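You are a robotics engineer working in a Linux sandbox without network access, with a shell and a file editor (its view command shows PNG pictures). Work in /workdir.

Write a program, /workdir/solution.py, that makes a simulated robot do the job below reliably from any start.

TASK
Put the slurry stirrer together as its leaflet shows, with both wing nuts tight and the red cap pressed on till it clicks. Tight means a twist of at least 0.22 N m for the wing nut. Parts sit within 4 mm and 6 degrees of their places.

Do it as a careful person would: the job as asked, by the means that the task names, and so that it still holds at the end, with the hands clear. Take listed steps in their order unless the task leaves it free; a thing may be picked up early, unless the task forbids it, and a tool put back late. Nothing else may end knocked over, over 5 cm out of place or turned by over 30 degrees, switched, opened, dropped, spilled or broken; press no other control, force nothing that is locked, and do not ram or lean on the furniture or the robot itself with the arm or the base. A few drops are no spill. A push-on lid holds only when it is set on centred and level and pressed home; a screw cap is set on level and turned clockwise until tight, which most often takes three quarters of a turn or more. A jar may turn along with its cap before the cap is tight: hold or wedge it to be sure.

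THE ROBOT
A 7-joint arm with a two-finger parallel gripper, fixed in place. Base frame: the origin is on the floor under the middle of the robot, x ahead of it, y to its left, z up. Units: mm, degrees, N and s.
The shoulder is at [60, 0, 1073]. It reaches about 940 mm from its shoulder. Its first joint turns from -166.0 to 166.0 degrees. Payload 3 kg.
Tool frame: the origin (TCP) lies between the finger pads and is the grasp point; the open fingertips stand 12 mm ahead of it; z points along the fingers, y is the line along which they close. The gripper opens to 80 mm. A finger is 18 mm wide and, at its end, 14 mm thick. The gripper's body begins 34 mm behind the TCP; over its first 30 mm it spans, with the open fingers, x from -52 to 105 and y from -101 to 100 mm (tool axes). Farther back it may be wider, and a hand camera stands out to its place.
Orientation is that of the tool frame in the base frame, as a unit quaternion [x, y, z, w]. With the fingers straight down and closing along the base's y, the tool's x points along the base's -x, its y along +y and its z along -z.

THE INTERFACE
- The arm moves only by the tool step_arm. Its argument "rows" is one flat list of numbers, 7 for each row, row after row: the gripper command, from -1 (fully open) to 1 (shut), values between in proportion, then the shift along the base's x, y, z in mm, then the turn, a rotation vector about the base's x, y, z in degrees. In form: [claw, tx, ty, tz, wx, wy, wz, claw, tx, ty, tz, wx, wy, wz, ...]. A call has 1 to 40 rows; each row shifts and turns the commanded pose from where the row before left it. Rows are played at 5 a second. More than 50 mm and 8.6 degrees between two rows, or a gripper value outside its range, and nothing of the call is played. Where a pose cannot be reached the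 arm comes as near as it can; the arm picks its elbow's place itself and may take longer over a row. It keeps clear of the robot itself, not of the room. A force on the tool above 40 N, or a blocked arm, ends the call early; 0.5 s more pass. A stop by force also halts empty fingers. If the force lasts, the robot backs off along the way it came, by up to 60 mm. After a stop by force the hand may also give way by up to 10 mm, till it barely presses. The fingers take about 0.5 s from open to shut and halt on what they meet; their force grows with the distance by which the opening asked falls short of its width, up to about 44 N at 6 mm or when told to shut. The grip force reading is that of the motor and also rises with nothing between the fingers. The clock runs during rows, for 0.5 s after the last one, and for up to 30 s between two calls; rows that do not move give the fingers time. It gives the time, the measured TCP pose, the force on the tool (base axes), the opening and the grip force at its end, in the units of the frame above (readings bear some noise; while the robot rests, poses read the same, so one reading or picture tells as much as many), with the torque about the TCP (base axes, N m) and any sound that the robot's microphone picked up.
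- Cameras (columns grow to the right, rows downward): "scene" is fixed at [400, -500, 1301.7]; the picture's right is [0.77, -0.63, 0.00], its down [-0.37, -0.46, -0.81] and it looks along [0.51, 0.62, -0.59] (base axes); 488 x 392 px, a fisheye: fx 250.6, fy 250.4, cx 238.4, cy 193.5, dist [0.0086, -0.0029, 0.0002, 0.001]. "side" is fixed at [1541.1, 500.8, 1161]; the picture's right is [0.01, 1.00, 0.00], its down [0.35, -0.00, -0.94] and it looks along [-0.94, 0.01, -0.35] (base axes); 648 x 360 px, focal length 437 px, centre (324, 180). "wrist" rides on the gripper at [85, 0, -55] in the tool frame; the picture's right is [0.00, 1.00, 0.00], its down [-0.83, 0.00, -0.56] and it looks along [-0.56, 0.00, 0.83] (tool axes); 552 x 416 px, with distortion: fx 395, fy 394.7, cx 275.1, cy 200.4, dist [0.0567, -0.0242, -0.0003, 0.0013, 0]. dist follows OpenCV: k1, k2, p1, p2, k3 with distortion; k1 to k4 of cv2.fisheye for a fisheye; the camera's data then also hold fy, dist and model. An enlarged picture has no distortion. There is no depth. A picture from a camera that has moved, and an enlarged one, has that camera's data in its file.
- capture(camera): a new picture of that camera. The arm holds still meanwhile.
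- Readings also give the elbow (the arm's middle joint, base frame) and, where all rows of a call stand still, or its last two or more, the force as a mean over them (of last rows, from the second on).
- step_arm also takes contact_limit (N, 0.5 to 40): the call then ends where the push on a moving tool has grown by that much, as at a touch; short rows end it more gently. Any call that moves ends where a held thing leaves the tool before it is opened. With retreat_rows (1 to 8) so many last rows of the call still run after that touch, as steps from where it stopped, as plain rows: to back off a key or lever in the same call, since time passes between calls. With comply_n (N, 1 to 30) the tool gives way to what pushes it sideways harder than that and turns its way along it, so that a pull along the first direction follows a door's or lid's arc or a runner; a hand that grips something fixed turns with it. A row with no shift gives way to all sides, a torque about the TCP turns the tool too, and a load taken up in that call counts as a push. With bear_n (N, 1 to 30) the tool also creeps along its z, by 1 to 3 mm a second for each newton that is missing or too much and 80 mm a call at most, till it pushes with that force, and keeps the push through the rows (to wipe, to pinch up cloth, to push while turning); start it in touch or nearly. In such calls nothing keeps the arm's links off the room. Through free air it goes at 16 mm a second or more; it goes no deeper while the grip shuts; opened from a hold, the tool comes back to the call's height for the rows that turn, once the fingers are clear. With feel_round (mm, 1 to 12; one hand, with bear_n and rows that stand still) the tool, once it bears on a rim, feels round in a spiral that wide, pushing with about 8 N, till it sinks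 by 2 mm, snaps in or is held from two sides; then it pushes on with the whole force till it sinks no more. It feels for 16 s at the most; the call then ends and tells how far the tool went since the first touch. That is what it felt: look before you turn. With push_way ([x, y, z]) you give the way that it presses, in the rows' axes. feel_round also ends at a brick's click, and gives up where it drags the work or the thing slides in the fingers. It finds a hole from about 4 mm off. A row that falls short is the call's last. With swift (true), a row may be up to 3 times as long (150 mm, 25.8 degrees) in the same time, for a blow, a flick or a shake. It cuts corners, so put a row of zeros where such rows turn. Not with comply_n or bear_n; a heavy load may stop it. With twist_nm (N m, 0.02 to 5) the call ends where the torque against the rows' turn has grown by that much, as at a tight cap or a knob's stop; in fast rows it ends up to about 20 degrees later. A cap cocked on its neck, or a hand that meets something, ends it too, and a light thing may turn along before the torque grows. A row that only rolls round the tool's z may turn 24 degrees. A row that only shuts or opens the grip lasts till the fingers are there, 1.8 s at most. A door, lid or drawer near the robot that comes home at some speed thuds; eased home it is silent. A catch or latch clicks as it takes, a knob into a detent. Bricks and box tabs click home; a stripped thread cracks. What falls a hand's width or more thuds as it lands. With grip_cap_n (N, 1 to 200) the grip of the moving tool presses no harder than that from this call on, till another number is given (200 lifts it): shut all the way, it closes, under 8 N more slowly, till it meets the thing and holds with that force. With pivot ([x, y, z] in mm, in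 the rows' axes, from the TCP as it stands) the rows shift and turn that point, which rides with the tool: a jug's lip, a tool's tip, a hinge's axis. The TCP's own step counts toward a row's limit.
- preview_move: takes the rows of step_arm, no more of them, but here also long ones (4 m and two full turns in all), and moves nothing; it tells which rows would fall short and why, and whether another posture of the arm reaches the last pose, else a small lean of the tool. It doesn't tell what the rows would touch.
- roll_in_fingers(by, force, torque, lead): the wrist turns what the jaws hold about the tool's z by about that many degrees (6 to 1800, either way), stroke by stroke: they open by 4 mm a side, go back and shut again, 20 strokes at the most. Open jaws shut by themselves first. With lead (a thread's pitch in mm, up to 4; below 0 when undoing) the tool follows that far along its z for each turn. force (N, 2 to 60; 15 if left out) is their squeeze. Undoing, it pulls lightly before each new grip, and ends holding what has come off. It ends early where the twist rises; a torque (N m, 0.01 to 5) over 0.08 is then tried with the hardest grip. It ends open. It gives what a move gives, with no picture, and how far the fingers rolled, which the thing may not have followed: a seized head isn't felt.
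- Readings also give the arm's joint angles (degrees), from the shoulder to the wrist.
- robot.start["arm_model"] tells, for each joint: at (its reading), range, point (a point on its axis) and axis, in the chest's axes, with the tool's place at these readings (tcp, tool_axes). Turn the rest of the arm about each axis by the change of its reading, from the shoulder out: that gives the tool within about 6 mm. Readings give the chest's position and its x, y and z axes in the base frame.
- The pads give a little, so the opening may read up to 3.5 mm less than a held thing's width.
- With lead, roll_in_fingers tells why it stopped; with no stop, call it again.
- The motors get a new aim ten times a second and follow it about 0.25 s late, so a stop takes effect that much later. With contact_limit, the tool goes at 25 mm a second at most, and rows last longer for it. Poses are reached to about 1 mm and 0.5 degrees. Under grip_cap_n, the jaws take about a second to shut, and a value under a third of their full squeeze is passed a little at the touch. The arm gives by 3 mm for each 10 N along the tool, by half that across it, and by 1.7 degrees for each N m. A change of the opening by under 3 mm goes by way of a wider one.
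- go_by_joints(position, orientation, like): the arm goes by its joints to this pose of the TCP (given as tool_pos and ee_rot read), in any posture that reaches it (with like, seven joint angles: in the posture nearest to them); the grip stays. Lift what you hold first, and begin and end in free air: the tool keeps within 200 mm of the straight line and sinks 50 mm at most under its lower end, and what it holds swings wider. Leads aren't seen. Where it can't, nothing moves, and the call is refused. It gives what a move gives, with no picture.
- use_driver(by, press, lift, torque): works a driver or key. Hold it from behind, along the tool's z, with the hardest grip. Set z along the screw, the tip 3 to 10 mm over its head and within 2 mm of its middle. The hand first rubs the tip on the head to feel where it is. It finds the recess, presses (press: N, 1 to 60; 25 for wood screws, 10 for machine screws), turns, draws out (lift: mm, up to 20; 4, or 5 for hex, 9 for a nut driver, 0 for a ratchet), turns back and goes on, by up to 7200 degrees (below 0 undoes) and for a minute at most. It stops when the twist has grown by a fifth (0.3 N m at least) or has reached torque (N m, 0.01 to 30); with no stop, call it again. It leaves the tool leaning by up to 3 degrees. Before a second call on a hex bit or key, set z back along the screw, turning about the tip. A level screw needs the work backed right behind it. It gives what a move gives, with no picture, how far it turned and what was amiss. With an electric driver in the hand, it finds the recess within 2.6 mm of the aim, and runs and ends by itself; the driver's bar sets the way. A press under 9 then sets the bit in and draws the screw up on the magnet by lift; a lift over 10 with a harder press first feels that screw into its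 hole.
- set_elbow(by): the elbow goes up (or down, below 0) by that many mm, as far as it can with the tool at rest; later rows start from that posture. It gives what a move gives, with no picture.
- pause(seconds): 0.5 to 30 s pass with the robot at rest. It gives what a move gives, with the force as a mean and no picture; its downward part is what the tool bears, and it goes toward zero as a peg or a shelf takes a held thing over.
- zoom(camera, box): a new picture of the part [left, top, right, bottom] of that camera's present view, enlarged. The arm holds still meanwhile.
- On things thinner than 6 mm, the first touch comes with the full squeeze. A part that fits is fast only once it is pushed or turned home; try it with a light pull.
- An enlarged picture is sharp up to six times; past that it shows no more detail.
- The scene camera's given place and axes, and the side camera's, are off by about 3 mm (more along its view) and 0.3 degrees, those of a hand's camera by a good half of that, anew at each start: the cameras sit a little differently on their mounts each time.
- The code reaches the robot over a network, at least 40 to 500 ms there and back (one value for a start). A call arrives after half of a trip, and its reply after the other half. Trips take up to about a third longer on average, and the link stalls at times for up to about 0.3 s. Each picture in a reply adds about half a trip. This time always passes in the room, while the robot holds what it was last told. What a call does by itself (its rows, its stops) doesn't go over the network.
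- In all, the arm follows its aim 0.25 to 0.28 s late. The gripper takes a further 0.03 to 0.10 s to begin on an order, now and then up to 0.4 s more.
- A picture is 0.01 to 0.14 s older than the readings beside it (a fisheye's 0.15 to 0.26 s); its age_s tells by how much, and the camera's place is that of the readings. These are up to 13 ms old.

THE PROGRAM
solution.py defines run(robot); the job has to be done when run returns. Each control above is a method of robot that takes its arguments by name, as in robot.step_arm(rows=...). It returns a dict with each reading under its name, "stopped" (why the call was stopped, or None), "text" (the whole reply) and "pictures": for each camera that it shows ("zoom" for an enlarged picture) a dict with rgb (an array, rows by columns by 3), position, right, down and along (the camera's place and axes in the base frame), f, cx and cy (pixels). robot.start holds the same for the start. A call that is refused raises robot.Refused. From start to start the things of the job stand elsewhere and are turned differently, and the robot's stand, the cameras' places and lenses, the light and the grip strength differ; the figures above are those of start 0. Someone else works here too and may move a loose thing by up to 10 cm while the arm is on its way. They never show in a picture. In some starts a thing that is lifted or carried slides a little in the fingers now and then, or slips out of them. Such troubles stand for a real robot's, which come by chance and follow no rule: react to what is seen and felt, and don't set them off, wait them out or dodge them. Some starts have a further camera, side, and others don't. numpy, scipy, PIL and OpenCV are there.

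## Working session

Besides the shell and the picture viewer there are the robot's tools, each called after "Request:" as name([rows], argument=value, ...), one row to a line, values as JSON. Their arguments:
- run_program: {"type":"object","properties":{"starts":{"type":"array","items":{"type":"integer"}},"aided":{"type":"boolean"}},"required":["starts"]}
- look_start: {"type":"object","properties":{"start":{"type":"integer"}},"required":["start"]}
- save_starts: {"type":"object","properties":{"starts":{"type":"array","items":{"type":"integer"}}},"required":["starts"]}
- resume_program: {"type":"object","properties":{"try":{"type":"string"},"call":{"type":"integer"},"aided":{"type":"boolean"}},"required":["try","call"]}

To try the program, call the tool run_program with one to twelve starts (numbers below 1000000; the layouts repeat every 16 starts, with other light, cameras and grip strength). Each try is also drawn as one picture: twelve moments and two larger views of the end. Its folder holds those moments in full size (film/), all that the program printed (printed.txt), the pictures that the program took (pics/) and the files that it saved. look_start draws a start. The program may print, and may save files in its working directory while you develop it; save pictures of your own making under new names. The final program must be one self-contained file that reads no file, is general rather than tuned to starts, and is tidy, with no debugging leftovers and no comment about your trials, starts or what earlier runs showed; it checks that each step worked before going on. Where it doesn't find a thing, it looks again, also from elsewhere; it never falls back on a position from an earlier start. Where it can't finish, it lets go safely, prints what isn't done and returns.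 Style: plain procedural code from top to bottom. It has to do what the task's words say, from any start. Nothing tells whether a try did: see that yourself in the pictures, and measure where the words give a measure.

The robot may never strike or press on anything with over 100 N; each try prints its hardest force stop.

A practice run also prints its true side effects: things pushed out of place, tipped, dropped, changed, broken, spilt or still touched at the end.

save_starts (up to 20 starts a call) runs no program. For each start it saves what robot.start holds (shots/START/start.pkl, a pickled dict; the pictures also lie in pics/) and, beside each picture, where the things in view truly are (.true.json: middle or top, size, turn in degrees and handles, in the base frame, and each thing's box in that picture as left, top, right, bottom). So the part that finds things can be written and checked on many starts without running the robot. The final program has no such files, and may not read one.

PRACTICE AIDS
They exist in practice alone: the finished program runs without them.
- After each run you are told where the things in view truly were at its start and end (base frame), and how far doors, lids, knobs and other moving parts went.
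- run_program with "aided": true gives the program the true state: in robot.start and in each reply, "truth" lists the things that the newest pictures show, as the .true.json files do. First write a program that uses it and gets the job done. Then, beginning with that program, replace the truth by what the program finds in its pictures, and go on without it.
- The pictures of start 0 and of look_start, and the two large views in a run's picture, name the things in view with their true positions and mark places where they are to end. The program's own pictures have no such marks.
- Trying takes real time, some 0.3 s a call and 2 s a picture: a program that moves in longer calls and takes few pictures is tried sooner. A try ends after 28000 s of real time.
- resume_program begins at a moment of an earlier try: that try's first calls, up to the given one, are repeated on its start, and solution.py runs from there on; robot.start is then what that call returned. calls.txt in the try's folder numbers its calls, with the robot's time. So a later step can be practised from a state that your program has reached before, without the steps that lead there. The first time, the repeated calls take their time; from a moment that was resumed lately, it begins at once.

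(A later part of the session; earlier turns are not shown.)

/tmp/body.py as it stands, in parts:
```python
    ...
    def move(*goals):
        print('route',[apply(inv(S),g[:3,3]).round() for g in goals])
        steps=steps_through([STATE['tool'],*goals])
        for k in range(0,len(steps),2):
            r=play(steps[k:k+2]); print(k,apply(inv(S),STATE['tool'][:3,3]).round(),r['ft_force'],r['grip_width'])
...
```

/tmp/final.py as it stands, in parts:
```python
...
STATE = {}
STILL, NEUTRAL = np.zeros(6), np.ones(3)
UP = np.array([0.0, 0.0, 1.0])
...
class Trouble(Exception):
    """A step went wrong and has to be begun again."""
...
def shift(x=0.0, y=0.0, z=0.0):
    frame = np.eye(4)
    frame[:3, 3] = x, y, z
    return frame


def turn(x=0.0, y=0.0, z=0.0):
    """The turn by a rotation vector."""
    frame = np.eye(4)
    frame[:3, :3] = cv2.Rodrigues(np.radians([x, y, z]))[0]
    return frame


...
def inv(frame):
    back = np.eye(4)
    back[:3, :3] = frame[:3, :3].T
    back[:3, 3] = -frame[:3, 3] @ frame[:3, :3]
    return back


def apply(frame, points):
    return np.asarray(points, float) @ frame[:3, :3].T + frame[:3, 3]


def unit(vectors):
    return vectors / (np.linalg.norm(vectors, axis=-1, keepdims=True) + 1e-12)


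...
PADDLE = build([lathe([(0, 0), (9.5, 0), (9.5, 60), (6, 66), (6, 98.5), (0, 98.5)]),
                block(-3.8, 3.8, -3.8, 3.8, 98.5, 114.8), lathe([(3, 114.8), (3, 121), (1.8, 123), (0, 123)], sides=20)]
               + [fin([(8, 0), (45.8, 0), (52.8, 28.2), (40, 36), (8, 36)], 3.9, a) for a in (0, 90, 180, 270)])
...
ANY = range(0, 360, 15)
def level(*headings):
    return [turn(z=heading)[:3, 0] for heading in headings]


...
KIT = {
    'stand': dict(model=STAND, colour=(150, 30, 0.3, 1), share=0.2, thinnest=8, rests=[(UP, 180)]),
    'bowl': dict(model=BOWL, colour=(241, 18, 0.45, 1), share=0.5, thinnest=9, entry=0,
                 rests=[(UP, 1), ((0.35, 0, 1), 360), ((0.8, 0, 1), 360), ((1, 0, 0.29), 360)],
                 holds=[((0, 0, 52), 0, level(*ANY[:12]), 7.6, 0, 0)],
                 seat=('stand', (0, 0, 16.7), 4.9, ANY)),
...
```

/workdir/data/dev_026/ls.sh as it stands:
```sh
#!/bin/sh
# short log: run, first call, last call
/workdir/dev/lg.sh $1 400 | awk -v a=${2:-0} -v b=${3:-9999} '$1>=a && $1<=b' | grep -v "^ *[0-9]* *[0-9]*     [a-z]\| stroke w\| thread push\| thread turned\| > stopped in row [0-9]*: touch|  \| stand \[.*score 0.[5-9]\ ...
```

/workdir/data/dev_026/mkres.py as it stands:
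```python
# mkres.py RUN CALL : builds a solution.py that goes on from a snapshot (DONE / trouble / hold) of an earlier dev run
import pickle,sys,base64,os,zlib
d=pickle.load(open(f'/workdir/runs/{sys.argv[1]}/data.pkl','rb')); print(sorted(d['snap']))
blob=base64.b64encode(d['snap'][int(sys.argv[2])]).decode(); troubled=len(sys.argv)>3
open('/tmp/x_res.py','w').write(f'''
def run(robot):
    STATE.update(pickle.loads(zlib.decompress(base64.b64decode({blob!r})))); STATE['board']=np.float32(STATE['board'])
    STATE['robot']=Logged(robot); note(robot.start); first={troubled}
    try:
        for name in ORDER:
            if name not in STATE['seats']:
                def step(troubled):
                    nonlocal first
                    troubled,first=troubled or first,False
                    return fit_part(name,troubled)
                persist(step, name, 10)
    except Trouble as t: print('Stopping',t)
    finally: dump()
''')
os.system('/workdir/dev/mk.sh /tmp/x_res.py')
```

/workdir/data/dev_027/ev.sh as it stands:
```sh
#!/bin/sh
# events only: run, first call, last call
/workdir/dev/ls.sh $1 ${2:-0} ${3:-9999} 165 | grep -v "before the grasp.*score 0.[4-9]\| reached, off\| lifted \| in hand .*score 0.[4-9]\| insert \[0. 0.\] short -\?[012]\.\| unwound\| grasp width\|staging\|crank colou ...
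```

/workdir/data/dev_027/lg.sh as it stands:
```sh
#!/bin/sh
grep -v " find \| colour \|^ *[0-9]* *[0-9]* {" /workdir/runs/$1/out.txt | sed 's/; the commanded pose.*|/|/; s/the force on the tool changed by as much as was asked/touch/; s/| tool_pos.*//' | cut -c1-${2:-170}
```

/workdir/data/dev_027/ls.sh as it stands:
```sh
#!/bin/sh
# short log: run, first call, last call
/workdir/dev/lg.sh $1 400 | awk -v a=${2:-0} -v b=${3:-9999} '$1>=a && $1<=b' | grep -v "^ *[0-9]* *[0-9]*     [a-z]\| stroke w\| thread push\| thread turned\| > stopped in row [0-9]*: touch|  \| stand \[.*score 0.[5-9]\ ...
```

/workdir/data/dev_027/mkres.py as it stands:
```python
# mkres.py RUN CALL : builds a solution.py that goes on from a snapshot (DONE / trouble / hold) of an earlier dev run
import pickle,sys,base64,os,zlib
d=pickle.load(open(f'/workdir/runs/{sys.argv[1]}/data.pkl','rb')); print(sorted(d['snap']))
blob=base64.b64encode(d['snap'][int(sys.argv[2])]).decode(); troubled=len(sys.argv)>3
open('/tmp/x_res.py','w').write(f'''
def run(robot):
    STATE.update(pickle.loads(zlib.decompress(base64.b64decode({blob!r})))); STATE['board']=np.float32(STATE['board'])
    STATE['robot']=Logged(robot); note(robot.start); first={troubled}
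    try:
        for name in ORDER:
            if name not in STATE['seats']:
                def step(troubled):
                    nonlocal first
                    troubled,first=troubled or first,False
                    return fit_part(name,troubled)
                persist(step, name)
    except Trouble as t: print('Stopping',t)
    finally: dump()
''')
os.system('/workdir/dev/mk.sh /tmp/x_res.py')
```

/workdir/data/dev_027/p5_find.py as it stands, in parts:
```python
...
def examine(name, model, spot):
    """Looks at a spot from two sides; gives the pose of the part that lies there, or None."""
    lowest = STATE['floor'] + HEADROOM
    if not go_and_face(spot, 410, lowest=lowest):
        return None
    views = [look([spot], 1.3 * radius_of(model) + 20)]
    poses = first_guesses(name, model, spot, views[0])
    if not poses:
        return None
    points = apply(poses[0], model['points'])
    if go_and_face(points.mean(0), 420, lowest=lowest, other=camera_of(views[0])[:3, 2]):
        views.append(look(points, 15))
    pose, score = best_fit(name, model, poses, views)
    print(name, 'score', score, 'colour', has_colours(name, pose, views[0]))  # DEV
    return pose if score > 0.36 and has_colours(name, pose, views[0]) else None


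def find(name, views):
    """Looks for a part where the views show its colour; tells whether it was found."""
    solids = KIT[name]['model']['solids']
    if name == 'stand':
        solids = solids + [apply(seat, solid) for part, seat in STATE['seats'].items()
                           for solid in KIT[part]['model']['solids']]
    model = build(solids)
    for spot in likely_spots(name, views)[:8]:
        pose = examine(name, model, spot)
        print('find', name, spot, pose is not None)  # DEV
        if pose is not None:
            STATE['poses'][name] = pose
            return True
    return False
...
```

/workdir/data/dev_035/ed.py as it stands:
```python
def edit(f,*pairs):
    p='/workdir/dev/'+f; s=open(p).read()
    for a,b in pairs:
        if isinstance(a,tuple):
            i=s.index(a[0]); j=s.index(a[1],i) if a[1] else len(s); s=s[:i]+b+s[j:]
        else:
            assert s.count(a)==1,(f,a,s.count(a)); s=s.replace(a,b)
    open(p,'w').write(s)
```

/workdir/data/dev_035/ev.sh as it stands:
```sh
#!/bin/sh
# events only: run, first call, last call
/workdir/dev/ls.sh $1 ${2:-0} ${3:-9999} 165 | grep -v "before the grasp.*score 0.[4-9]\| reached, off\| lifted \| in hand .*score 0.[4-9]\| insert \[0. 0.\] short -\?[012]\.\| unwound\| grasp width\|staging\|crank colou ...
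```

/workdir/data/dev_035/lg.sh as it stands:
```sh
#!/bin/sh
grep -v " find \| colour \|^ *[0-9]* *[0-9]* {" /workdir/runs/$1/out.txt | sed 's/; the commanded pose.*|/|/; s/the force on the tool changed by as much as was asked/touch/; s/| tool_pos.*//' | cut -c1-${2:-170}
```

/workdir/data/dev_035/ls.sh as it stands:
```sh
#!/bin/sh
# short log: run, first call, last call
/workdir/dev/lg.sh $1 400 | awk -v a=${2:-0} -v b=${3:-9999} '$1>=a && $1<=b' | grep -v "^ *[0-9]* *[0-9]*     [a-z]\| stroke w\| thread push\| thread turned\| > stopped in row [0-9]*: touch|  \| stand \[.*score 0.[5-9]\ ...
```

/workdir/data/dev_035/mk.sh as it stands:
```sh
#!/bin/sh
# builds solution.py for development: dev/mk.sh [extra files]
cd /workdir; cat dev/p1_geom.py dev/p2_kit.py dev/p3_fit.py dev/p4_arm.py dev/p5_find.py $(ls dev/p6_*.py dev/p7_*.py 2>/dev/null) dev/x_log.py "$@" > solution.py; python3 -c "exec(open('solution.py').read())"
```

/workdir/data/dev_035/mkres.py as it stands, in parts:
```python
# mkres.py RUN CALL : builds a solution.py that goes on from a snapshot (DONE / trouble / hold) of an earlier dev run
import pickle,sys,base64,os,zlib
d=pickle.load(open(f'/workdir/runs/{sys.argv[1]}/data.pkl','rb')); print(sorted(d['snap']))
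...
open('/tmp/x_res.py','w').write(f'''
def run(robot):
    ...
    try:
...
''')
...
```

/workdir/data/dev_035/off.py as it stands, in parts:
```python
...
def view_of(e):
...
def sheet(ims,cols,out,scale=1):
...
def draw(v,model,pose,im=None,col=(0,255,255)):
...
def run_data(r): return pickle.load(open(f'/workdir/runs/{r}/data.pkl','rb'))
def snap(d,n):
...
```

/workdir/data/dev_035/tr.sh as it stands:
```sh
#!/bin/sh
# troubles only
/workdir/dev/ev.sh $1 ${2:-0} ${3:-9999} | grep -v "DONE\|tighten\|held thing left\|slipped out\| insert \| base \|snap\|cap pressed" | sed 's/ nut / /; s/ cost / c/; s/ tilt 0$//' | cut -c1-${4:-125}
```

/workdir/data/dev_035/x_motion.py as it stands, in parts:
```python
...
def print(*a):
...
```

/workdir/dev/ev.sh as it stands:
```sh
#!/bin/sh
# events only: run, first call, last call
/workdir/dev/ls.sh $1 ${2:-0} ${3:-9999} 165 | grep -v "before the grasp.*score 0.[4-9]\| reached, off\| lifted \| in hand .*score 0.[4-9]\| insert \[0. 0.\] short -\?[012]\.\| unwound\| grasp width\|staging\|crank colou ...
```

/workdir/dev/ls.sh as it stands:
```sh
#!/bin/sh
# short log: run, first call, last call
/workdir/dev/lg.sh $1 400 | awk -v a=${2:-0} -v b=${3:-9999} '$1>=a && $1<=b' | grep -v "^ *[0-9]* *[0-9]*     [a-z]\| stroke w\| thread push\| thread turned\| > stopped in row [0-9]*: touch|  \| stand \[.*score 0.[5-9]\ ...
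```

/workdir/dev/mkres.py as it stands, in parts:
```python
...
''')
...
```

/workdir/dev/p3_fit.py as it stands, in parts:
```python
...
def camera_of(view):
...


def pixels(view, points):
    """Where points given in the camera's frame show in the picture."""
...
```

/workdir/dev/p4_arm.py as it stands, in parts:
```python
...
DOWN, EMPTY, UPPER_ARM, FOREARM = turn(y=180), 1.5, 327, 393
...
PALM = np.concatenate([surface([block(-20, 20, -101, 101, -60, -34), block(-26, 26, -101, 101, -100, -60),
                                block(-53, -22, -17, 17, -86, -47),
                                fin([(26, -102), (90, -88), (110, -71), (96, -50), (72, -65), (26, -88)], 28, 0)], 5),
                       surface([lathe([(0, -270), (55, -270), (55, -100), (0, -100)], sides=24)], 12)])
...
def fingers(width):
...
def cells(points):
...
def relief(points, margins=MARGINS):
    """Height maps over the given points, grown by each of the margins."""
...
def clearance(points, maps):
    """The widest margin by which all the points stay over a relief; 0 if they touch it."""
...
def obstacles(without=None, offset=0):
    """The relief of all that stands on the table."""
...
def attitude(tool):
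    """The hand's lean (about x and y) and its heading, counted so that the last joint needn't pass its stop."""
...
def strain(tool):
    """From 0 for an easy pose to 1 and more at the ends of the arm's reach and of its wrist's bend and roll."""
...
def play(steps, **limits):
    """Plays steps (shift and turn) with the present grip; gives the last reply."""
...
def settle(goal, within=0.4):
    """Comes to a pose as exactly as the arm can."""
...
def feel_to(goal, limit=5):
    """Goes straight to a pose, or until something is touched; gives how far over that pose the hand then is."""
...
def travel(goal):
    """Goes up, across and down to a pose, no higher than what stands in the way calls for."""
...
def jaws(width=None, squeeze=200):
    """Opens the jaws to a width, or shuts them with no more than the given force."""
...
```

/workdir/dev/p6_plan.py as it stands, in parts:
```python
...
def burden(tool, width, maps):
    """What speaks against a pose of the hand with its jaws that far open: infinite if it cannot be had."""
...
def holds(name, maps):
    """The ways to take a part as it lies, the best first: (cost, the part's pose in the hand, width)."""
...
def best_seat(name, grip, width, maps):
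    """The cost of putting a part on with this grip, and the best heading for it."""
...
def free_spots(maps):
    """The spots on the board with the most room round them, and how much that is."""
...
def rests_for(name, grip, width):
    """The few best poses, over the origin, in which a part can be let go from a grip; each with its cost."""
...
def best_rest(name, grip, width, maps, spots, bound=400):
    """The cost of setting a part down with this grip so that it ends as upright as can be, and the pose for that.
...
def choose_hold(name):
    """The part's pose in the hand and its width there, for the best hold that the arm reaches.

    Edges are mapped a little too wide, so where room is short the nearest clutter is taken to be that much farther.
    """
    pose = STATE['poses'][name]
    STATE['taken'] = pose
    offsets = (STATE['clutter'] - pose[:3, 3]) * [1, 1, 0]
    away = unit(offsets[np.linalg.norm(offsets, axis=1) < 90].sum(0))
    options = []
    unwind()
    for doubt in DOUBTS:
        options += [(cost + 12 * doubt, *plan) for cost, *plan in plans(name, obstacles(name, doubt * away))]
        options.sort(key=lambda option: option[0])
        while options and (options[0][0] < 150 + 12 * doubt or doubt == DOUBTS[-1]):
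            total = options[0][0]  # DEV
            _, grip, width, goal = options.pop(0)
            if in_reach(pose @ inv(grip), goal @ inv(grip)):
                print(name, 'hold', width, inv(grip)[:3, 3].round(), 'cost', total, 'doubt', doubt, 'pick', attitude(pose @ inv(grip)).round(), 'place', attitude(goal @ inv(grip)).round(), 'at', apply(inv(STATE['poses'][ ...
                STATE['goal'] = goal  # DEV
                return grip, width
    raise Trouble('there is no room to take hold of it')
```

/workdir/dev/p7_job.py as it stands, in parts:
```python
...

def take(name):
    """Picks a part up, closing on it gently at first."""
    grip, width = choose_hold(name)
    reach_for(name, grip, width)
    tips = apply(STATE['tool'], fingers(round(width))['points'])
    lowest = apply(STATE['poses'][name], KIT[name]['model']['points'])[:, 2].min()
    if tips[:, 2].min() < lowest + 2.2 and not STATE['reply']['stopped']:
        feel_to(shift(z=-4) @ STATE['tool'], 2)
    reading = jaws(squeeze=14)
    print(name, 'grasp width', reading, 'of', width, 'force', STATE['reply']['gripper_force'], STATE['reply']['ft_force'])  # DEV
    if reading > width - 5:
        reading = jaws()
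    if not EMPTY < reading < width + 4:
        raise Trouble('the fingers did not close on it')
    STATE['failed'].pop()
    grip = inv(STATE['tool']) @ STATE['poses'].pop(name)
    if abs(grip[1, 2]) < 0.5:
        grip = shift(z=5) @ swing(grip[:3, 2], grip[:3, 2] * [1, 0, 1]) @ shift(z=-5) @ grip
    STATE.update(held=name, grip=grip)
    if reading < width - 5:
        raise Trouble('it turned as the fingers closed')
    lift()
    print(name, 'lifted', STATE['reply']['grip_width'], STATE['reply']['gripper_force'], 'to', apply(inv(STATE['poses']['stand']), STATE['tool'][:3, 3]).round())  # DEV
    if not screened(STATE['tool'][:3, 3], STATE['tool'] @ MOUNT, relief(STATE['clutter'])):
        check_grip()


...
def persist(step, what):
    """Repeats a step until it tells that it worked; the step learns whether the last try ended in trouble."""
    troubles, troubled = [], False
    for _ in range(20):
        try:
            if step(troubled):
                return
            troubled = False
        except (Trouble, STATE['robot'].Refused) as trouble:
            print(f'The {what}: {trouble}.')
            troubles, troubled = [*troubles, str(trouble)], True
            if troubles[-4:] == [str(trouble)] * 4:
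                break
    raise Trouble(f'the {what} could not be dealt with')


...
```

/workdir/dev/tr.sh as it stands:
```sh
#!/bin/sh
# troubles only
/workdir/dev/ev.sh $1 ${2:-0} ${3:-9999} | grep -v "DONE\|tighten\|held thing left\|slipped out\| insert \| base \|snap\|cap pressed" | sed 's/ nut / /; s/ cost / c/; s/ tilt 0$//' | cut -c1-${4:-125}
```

View /workdir/v/cl.png

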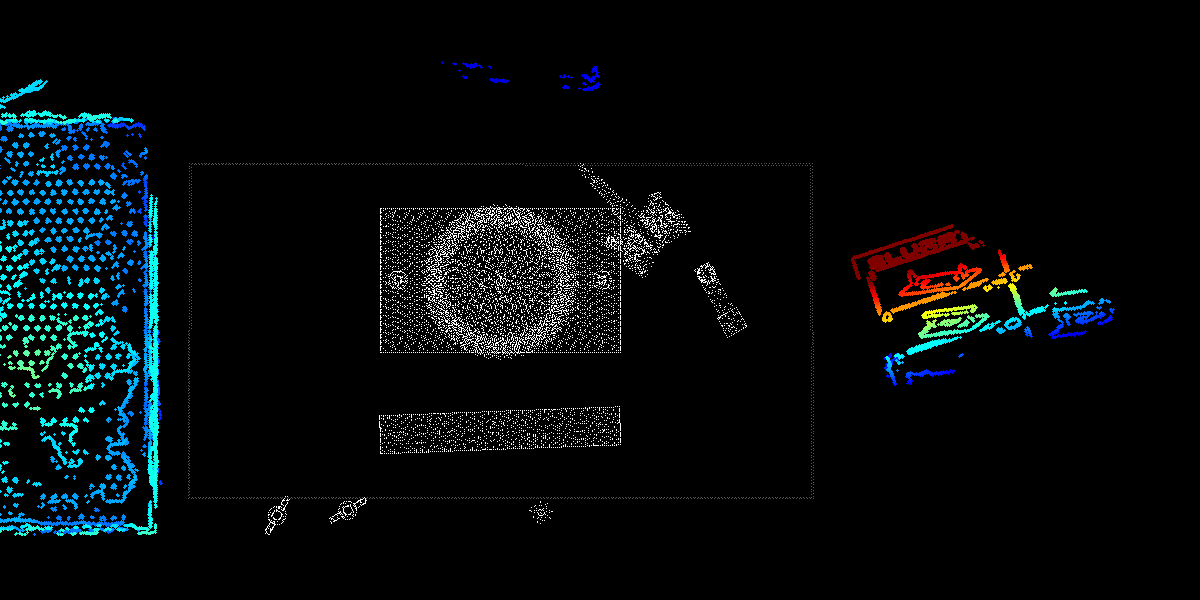

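```bash
cd /workdir && python3 - <<'E'
exec(open('dev/ed.py').read())
edit('p6_plan.py',
("""    \"\"\"The part's pose in the hand and its width there, for the best hold that the arm reaches.
""","""    \"\"\"The part's pose in the hand and its width there, for the best hold that the arm reaches; None if there is none.
"""),
("""    raise Trouble('there is no room to take hold of it')
""","""    return None


def choose_drag(name):
    \"\"\"A pose in which the shut fingers rest on a part, and a stroke that takes the part to where there is more room.\"\"\"
    maps, points = obstacles(name), apply(STATE['poses'][name], KIT[name]['model']['points'])
    own, middle, options = relief(points, (2,)), points.mean(0), []

    def room(stroke):
        inside = STATE['board'][cells(points + stroke)]
        return (sum(np.sqrt(clearance(points + share * stroke, maps)) for share in (0.25, 0.5, 0.75, 1))
                + 0.2 * np.minimum(inside, 30).mean()) * (np.median(inside) > 10)

    stroke = max(60 * np.array(level(*ANY)), key=room)
    for top, heading, pitch in itertools.product(points[::len(points) // 40], ANY[::2], (-30, 0, 30)):
        tool = shift(*top) @ turn(z=heading) @ DOWN @ turn(y=pitch) @ shift(z=-12)
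        tips = apply(tool, fingers(0)['points'])
        tool = shift(z=(own[2][cells(tips)] - 2 - tips[:, 2]).max()) @ tool
        cost = max(burden(shift(*share * stroke) @ tool, 0, maps) for share in (0, 1))
        if cost < np.inf and clearance(apply(tool, PALM), own):
            options.append((cost + 0.5 * np.linalg.norm((top - middle)[:2]) + 0.2 * abs(pitch), tool))
    for _, tool in sorted(options, key=lambda option: option[0])[:10]:
        if room(stroke) > 8 and in_reach(tool, shift(*stroke) @ tool):
            return tool, stroke
    raise Trouble('there is no room to take hold of it')
"""))
edit('p7_job.py',
("""def take(name):
    \"\"\"Picks a part up, closing on it gently at first.\"\"\"
    grip, width = choose_hold(name)
""","""def drag_clear(name):
    \"\"\"Drags a part out of a tight place, with the shut fingers pressed lightly on its top.\"\"\"
    tool, stroke = choose_drag(name)
    jaws()
    travel(shift(z=30) @ tool)
    feel_to(shift(z=-12) @ tool, 3)
    play([[0, 0, -2, 0, 0, 0], STILL])
    print(name, 'drag', apply(inv(STATE['poses']['stand']), STATE['tool'][:3, 3]).round(), attitude(tool).round(), (stroke @ STATE['poses']['stand'][:3, :3]).round(), STATE['reply']['ft_force'])  # DEV
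    feel_to(shift(*stroke) @ STATE['tool'], 12)
    print(name, 'dragged', apply(inv(STATE['poses']['stand']), STATE['tool'][:3, 3]).round(), STATE['reply']['ft_force'])  # DEV
    move(shift(z=60) @ STATE['tool'])


def take(name):
    \"\"\"Picks a part up, closing on it gently at first.\"\"\"
    hold = choose_hold(name)
    if hold is None:
        drag_clear(name)
        raise Trouble('it lay too tight to be grasped, and was dragged aside')
    grip, width = hold
"""),
("troubles[-4:] == [str(trouble)] * 4","troubles[-6:] == [str(trouble)] * 6"),
("for _ in range(20):\n        try:","for _ in range(24):\n        try:"))
E
cat > /tmp/d.py <<'E'
exec(open('/workdir/dev/off.py').read())
in_reach=lambda *g: True
for r,n,name in (('035_start103',265,'paddle'),('035_start100',249,'bar')):
    d=run_data(r); snap(d,n); STATE['held']=None; t=time.time()
    tool,stroke=choose_drag(name); S=STATE['poses']['stand']
    print(name,apply(inv(S),tool[:3,3]),attitude(tool),tool[:3,2]@S[:3,:3],stroke@S[:3,:3],time.time()-t)
E
python3 /tmp/d.py; python3 dev/mkres.py 035_start100 249 t
```

```text
paddle [144.61  54.23  76.89] [ 0. -0. 30.] [-0.  0. -1.] [42.46 42.39 -0.  ] 1.664017915725708
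bar [ -28.48 -117.45   29.19] [ -0. -30. 180.] [ 0.36  0.35 -0.87] [-30.29 -51.79   0.01] 1.575355052947998
[82, 96, 134, 163, 164, 193, 194, 208, 249, 289, 329, 369]
```

```bash
cd /workdir && python3 - <<'E'
exec(open('dev/ed.py').read())
edit('p6_plan.py',
(("    for top, heading, pitch in itertools.product(points[::len","        cost = max(burden(shift(*share"),
"""    for offset, heading, pitch in itertools.product(points[::len(points) // 40] - middle, ANY[::2], (-30, 0, 30)):
        tool = shift(*middle + 0.6 * offset) @ turn(z=heading) @ DOWN @ turn(y=pitch) @ shift(9 * np.sign(pitch), 0, -12)
        tips = apply(tool, fingers(0)['points'])
        tool = shift(z=(own[2][cells(tips)] - 2 - tips[:, 2]).max()) @ tool
"""),
("0.5 * np.linalg.norm((top - middle)[:2])","0.3 * np.linalg.norm(offset[:2])"))
E
cat >> /tmp/d.py <<'E'
    T=apply(inv(S)@tool,fingers(0)['points']); print('lowest',T[T[:,2]<T[:,2].min()+0.5].mean(0))
E
python3 /tmp/d.py; python3 dev/mkres.py 035_start100 249 t
```

```text
paddle [143.39  53.39  75.29] [ 0. -0. 30.] [-0.  0. -1.] [42.46 42.39 -0.  ] 1.5819034576416016
lowest [143.39  53.39  63.29]
bar [ -26.84 -105.29   29.08] [ -0. -30. 180.] [ 0.36  0.35 -0.87] [-30.29 -51.79   0.01] 1.4732327461242676
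lowest [ -28.11 -106.56   14.19]
[82, 96, 134, 163, 164, 193, 194, 208, 249, 289, 329, 369]
```

```bash
cd /workdir && python3 - <<'E'
exec(open('/workdir/dev/off.py').read())
for pitch in (-30,30):
    T=apply(DOWN @ turn(y=pitch) @ shift(9 * np.sign(pitch), 0, -12),fingers(0)['points']); print(T[T[:,2]<T[:,2].min()+0.5].mean(0))
E
```

```text
[0. 0. 0.]
[ 0. -0.  0.]
```

Request:
resume_program(try="035_start100", call=249, aided=true)

```text
start 100: the program ran to its end; ended at 1331 s after 415 calls; force stops 0; side effects: none; picture: runs/037_start100/film.png
truly, at the start (base frame, mm): small stirrer bowl middle [330.0, 707.0, 795.0], turned -45.0 degrees; stirrer paddle middle [735.0, 486.0, 818.0], turned -46.0 degrees; bridge bar middle [377.0, 441.0, 766.0], turned -43.0 degrees; crank middle [487.0, 209.0, 778.0], turned 173.0 degrees; wing nut middle [138.0, 590.0, 772.0], turned 139.0 degrees; wing nut middle [421.0, 315.0, 772.0], turned 103.0 degrees; shaft cap middle [345.0, 387.0, 768.0], turned 91.0 degrees; plywood work board middle [448.0, 511.0, 754.0], turned -45.0 degrees; stirrer stand middle [483.0, 547.0, 819.0], turned -45.0 degrees
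truly, at the end (base frame, mm): small stirrer bowl middle [483.0, 549.0, 807.0], turned 105.0 degrees; stirrer paddle middle [483.0, 549.0, 836.0], turned -135.0 degrees; bridge bar middle [483.0, 549.0, 863.0], turned -45.0 degrees; crank middle [503.0, 530.0, 895.0], turned -45.0 degrees; wing nut middle [555.0, 476.0, 883.0], turned 136.0 degrees; wing nut middle [411.0, 621.0, 883.0], turned -134.0 degrees; shaft cap middle [483.0, 549.0, 898.0], turned -61.0 degrees; stirrer stand middle [483.0, 548.0, 819.0], turned -45.0 degrees; plywood work board middle [448.0, 512.0, 754.0], turned -45.0 degrees
```

```bash
cd /workdir; dev/ev.sh 037_start100 0 130 | cut -c1-150; python3 dev/mkres.py 035_start103 265 t
```

```text
 47 615 bar drag [-26 -105 29] [-0 -30 180] [-30 -52 0] [0.2, -0.6, 3.8]
 48 619 bar dragged [-56 -157 29] [0.6, 0.3, 5.7]
 49 621 The bar: it lay too tight to be grasped, and was dragged aside.
 91 697 bar hold 38 [91 0 17] cost 45.69 pick [-6 -4 140] place [-5 -5 135] at [0 -0 97] tilt 0
 112 750 bar insert [0 0] short 19.78 off [-0.36 -0.12 19.78 0.16 0.12 0.1] [0.0, -1.0, -0.5]
 114 753 bar insert [1.6 0] short 19.38 off [0.64 -0.42 19.38 -0.18 -0.12 -0] [-0.7, -1.1, -0.3]
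 116 756 bar insert [-1.6 0] short 19.88 off [0.14 0.18 19.88 -0.18 -0.12 -0] [1.7, -2.5, 0.2]
 118 758 bar insert [0.8 1.39] short 21.08 off [1.24 1.18 21.08 0.07 0.13 -0.41] [1.9, -1.8, 0.4]
 120 762 bar insert [-0.8 -1.39] short 6.38 off [-1.56 -1.22 6.38 0.14 -0.25 0.12] [3.3, 1.1, -1.1]
 122 764 bar insert [-0.8 1.39] short 2.68 off [-0.76 0.08 2.68 -0.51 0.27 -0.03] [1.1, -3.5, -1.4]
[82, 94, 132, 145, 183, 216, 217, 228, 265, 301, 337, 373]
```

Request:
resume_program(try="035_start103", call=265, aided=true)

```text
start 103: the program ran to its end; ended at 1179 s after 276 calls; force stops 0; side effects: none; picture: runs/038_start103/film.png
truly, at the start (base frame, mm): small stirrer bowl middle [330.0, 636.0, 795.0], turned -45.0 degrees; stirrer paddle middle [683.0, 402.0, 820.0], turned -134.0 degrees; bridge bar middle [377.0, 370.0, 766.0], turned -43.0 degrees; crank middle [625.0, 308.0, 782.0], turned 73.0 degrees; wing nut middle [213.0, 421.0, 763.0], turned 165.0 degrees; wing nut middle [159.0, 467.0, 763.0], turned -165.0 degrees; shaft cap middle [348.0, 283.0, 759.0], turned 175.0 degrees; plywood work board middle [448.0, 441.0, 754.0], turned -45.0 degrees; stirrer stand middle [483.0, 476.0, 819.0], turned -45.0 degrees
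truly, at the end (base frame, mm): small stirrer bowl middle [482.0, 475.0, 807.0], turned -67.0 degrees; stirrer paddle middle [637.0, 457.0, 781.0], turned -124.0 degrees; bridge bar middle [377.0, 370.0, 766.0], turned -43.0 degrees; crank middle [625.0, 308.0, 782.0], turned 73.0 degrees; wing nut middle [213.0, 421.0, 763.0], turned 165.0 degrees; wing nut middle [159.0, 467.0, 763.0], turned -165.0 degrees; shaft cap middle [348.0, 283.0, 759.0], turned 175.0 degrees; stirrer stand middle [483.0, 476.0, 819.0], turned -45.0 degrees; starch lump middle [847.0, 590.0, 754.0], turned -75.0 degrees; plywood work board middle [448.0, 441.0, 754.0], turned -45.0 degrees; stirrer leaflet middle [909.0, 96.0, 883.0], turned -27.0 degrees; pink spatula middle [1011.0, 580.0, 753.0], turned -127.0 degrees; charcoal lump middle [976.0, 634.0, 753.0], turned 135.0 degrees; shallow starch tray middle [746.0, 766.0, 767.0], turned 130.0 degrees; starch lump middle [1014.0, 641.0, 753.0], turned 135.0 degrees; starch lump middle [988.0, 685.0, 752.0], turned -175.0 degrees
```

```bash
cd /workdir; dev/ls.sh 038_start103 0 300 | cut -c1-150 | head -40; grep "score.*colour" runs/038_start103/out.txt
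```

```text
 43 644 paddle drag [130. 71. 70.] [0. -0. 60.] [52. 30. -0.] [-0.9, -0.3, 2.5]
 44 648 paddle dragged [182. 101. 67.] [0.9, -0.7, 0.4]
 45 650 The paddle: it lay too tight to be grasped, and was dragged aside.
 89 747 paddle drag [154. 95. 67.] [0. 0. 150.] [60. -0. -0.] [0.2, 0.5, 2.2]
 90 751 paddle dragged [215. 95. 67.] [0.1, -0.3, 0.2]
 91 752 The paddle: it lay too tight to be grasped, and was dragged aside.
 135 853 paddle drag [154. 97. 66.] [0. 0. 180.] [60. -0. -0.] [0.8, 1.3, 1.6]
 136 857 paddle dragged [216. 97. 65.] [-0.3, -0.1, 0.5]
 137 858 The paddle: it lay too tight to be grasped, and was dragged aside.
 181 959 paddle drag [155. 97. 66.] [0. 0. 180.] [60. -0. -0.] [0.1, 0.1, 2.5]
 182 963 paddle dragged [216. 96. 66.] [0.1, 0.1, -0.2]
 183 964 The paddle: it lay too tight to be grasped, and was dragged aside.
 227 1066 paddle drag [156. 96. 67.] [0. 0. 180.] [60. -0. -0.] [0.4, 0.6, 1.4]
 228 1070 paddle dragged [216. 96. 66.] [0.3, -0.7, 0.0]
 229 1072 The paddle: it lay too tight to be grasped, and was dragged aside.
 273 1173 paddle drag [156. 95. 68.] [0. 0. 180.] [60. -0. -0.] [0.1, 0.4, 0.5]
 274 1178 paddle dragged [216. 94. 66.] [0.1, 0.2, -0.1]
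 275 1179 The paddle: it lay too tight to be grasped, and was dragged aside.
 275 1179 Stopping the paddle could not be dealt with
  36  609 paddle score 0.58 colour True tilt 111
  82  713 paddle score 0.59 colour True tilt 109
 128  817 paddle score 0.60 colour True tilt 109
 174  924 paddle score 0.60 colour True tilt 109
 220 1031 paddle score 0.59 colour True tilt 108
 266 1138 paddle score 0.60 colour True tilt 109
```

```bash
cd /workdir && cat > /tmp/d.py <<'E'
exec(open('/workdir/dev/off.py').read())
in_reach=lambda *g: True
d=run_data('038_start103'); L={e['n']:e for e in d['log']}; print(sorted(d['snap']))
snap(d,137); name='paddle'; P=STATE['poses'][name]; S=STATE['poses']['stand']
print((inv(S)@P).round(2))
tool,stroke=choose_drag(name); ims=[]
for n in (126,128):
    v=view_of(L[n]); im=draw(v,PADDLE,P); draw(v,fingers(0),tool,im,(255,255,0)); ims.append(im)
sheet(ims,2,'a.png',1)
maps=obstacles(name); H=holds(name,maps); print(len(H))
STATE['taken']=P
for c,g,w in H[:12]:
    t=STATE['poses'][name]@inv(g); print(round(c),w,inv(g)[:3,3].round(),attitude(t).round(),round(strain(t),2),best_seat(name,g,w,maps)[0],[round(r[0]) for r in rests_for(name,g,w)],round(best_rest(name,g,w,maps,free_spots(maps),900)[0]))
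E
python3 /tmp/d.py; grep -c preview runs/038_start103/out.txt
```

```text
[45, 91, 137, 183, 229, 275]
[[ -0.28  -0.16  -0.95 180.64]
 [ -0.59   0.8    0.04  93.69]
 [  0.75   0.57  -0.32  40.4 ]
 [  0.     0.     0.     1.  ]]
0
0
```

View /workdir/v/a.png

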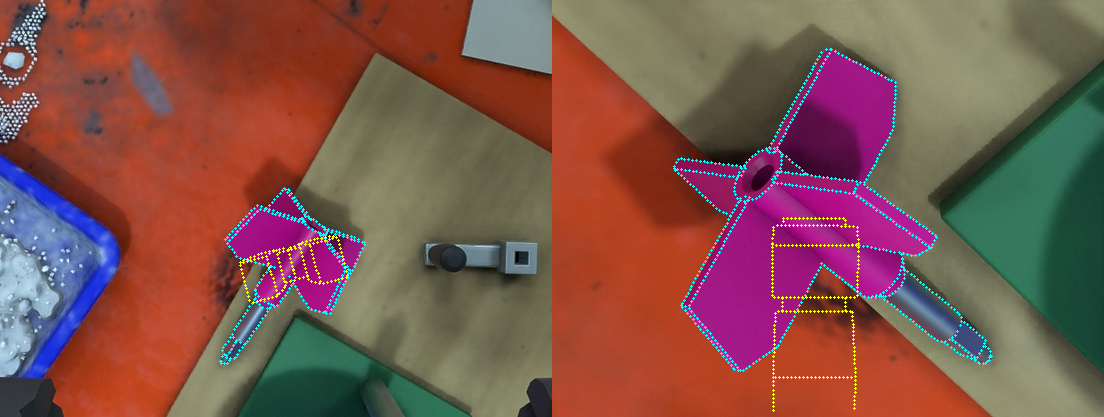

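```bash
cd /workdir && python3 - <<'E'
exec(open('dev/ed.py').read())
s=open('dev/p6_plan.py').read(); s=s[:s.index('def choose_drag(')]+'''def choose_drag(name):
    """A pose of the shut fingers behind a part, or else pressed on its top, and a stroke that takes it to more room."""
    maps, points = obstacles(name), apply(STATE['poses'][name], KIT[name]['model']['points'])
    own, middle, options = relief(points, (2,)), points.mean(0), []

    def room(stroke):
        inside = STATE['board'][cells(points + stroke)]
        return (sum(np.sqrt(clearance(points + share * stroke, maps)) for share in (0.25, 0.5, 0.75, 1))
                + 0.2 * np.minimum(inside, 30).mean()) * (np.median(inside) > 10)

    stroke = max(60 * np.array(level(*ANY)), key=room)
    offsets = [0.6 * (point - middle) - back * stroke for point in points[::len(points) // 30] for back in (0, 0.45)]
    for offset, heading, pitch in itertools.product(offsets, ANY[::2], (-30, 0, 30)):
        tool = shift(*middle + offset) @ turn(z=heading) @ DOWN @ turn(y=pitch) @ shift(9 * np.sign(pitch), 0, -12)
        tips = apply(tool, fingers(0)['points'])
        here, ahead = ((own[2][cells(tips + share * stroke)] - tips[:, 2]).max() for share in (0, 0.35))
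        rise = max(here + 1, STATE['floor'] + 3 - tips[:, 2].min())
        catch = np.clip(ahead - rise, 0, 25)
        tool = shift(z=rise if catch > 6 else here - 6) @ tool
        cost = max(burden(shift(*share * stroke) @ tool, 0, maps) for share in (0, 1))
        if cost < np.inf and (catch > 6 or rise < here + 2) and clearance(apply(tool, PALM), own):
            options.append((cost - 3 * catch + 0.5 * abs(np.cross(offset, unit(stroke))[2]) + 0.2 * abs(pitch), tool))
    for _, tool in sorted(options, key=lambda option: option[0])[:10]:
        if room(stroke) > 8 and in_reach(tool, shift(*stroke) @ tool):
            return tool, stroke
    raise Trouble('there is no room to take hold of it')
'''
open('dev/p6_plan.py','w').write(s)
edit('p7_job.py',
("Drags a part out of a tight place, with the shut fingers pressed lightly on its top.","Pushes or drags a part out of a tight place with the shut fingers."),
("""    feel_to(shift(z=-12) @ tool, 3)
    play([[0, 0, -2, 0, 0, 0], STILL])
""","""    settle(shift(z=30) @ tool, 0.8)
    feel_to(tool, 5)
"""))
E
cat > /tmp/d.py <<'E'
exec(open('/workdir/dev/off.py').read())
in_reach=lambda *g: True
ims=[]
for r,n,name,views in (('038_start103',137,'paddle',(126,128)),('035_start103',265,'paddle',(263,265)),('035_start100',249,'bar',(247,249))):
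    d=run_data(r); snap(d,n); STATE['held']=None; t=time.time(); L={e['n']:e for e in d['log']}
    tool,stroke=choose_drag(name); S=STATE['poses']['stand']
    print(name,apply(inv(S),tool[:3,3]),attitude(tool),tool[:3,2]@S[:3,:3],stroke@S[:3,:3],time.time()-t)
    for k in views:
        v=view_of(L[k]); im=draw(v,fingers(0),tool,None,(255,255,0)); a,b=pixels(v,apply(inv(camera_of(v)),[apply(tool,12*UP),apply(tool,12*UP)+stroke])).astype(int); cv2.arrowedLine(im,tuple(a),tuple(b),(0,255,0),2); ims.append(im)
sheet(ims,3,'a.png',0.7)
E
python3 /tmp/d.py
```

```text
paddle [108.69  89.95  45.07] [  0.   0. 180.] [-0.  0. -1.] [60.   -0.08 -0.01] 2.1788320541381836
paddle [133.74  60.08  68.21] [ 0. -0.  0.] [-0.  0. -1.] [42.46 42.39 -0.  ] 2.4177701473236084
bar [ -31.64 -105.56   25.12] [ -0. -30. 180.] [ 0.36  0.35 -0.87] [-30.29 -51.79   0.01] 2.329730987548828
```

View /workdir/v/a.png

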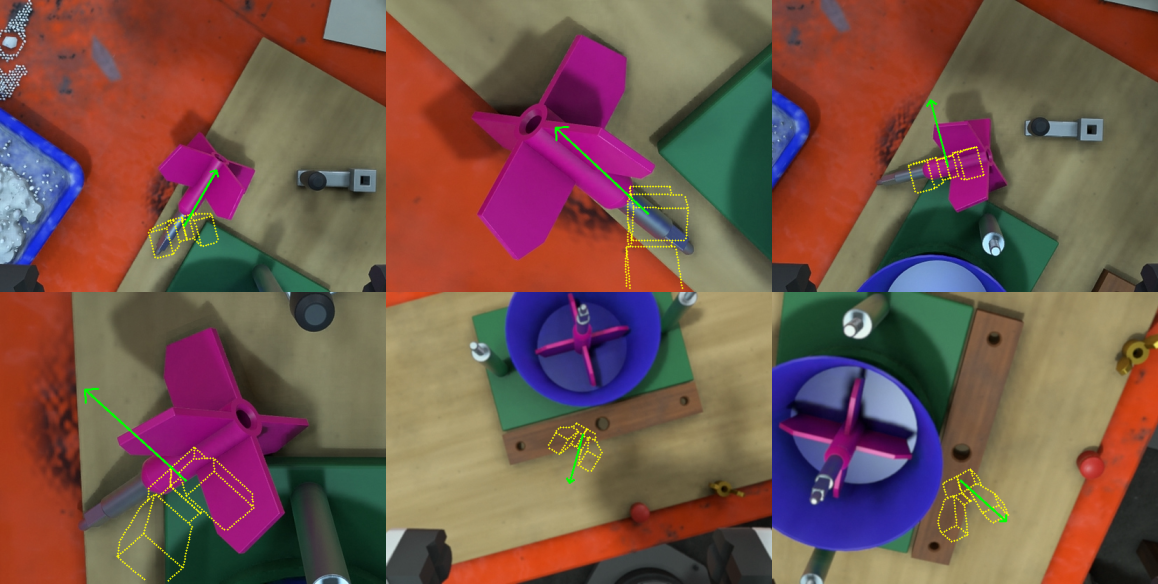

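```bash
cd /workdir && python3 dev/mkres.py 035_start103 265 t
```

```text
[82, 94, 132, 145, 183, 216, 217, 228, 265, 301, 337, 373]
```

Request:
resume_program(try="035_start103", call=265, aided=true)

```text
start 103: the program ran to its end; ended at 1707 s after 561 calls; force stops 0; side effects: none; picture: runs/039_start103/film.png
truly, at the start (base frame, mm): small stirrer bowl middle [330.0, 636.0, 795.0], turned -45.0 degrees; stirrer paddle middle [683.0, 402.0, 820.0], turned -134.0 degrees; bridge bar middle [377.0, 370.0, 766.0], turned -43.0 degrees; crank middle [625.0, 308.0, 782.0], turned 73.0 degrees; wing nut middle [213.0, 421.0, 763.0], turned 165.0 degrees; wing nut middle [159.0, 467.0, 763.0], turned -165.0 degrees; shaft cap middle [348.0, 283.0, 759.0], turned 175.0 degrees; plywood work board middle [448.0, 441.0, 754.0], turned -45.0 degrees; stirrer stand middle [483.0, 476.0, 819.0], turned -45.0 degrees
truly, at the end (base frame, mm): small stirrer bowl middle [482.0, 477.0, 807.0], turned -67.0 degrees; stirrer paddle middle [482.0, 476.0, 836.0], turned 136.0 degrees; bridge bar middle [483.0, 476.0, 863.0], turned -45.0 degrees; crank middle [501.0, 457.0, 895.0], turned -45.0 degrees; wing nut middle [411.0, 548.0, 883.0], turned 133.0 degrees; wing nut middle [555.0, 403.0, 883.0], turned -135.0 degrees; shaft cap middle [482.0, 476.0, 898.0], turned -98.0 degrees; stirrer stand middle [483.0, 476.0, 819.0], turned -45.0 degrees; plywood work board middle [448.0, 440.0, 754.0], turned -45.0 degrees
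```

```bash
cd /workdir; dev/tr.sh 039_start103 | cut -c1-150
```

```text
 45 647 paddle drag [105 75 58] [0 0 180] [52 30 -0] [-0.2, 0.3, 0.2]
 46 651 paddle dragged [157 105 58] [0.6, 1.3, 1.9]
 47 653 The paddle: it lay too tight to be grasped, and was dragged aside.
 91 756 paddle drag [121 99 50] [0 0 180] [60 -0 -0] [-0.4, -0.8, -0.5]
 92 760 paddle dragged [182 100 50] [1.0, 1.3, -0.5]
 93 762 The paddle: it lay too tight to be grasped, and was dragged aside.
 131 827 paddle hold 12 [5 4 89] c172.25 doubt 3 pick [-16 0 116] place [48 13 105] at [230 -154 25] tilt 48
 145 876 paddle set down; planned True up [0.53 0.53 0.67] lowest 0.57
 153 890 paddle hold 12 [-0 -0 94] c7.27 pick [0 0 15] place [-0 0 90] at [0 -2 15]
 158 910 paddle before the grasp [-7.06 38.76 3.99 -1.92 1.15 2.5] score 0.15
 158 910 The paddle: it is no longer where it was.
 196 972 paddle hold 12 [0 -0 94] c7.30 pick [-0 0 108] place [0 0 90] at [0 -2 15]
 227 1042 bar hold 38 [91 -0 16] c54.76 pick [-4 -6 137] place [-5 -5 135] at [-0 0 97]
 258 1105 first hold 42 [0 -0 24] c17.21 pick [1 0 76] place [-0 -0 180] at [-102 0 118]
 375 1338 second hold 42 [0 0 23] c13 pick [1 0 105] place [-0 0 165] at [102 0 118]
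 492 1567 crank hold 21.80 [0 0 15] c26.38 pick [0 1 73] place [0 -0 -44] at [-1 -0 114]
 524 1633 cap hold 22 [0 -0 16] c14.81 pick [-1 -1 47] place [-0 0 121] at [-1 -1 131]
```

```bash
cd /workdir && python3 dev/mkfinal.py; rm -rf data/dev_040; cp -r dev data/dev_040; cp solution.py data/final_040.py
```

```text
/workdir/solution.py 1502 lines
```

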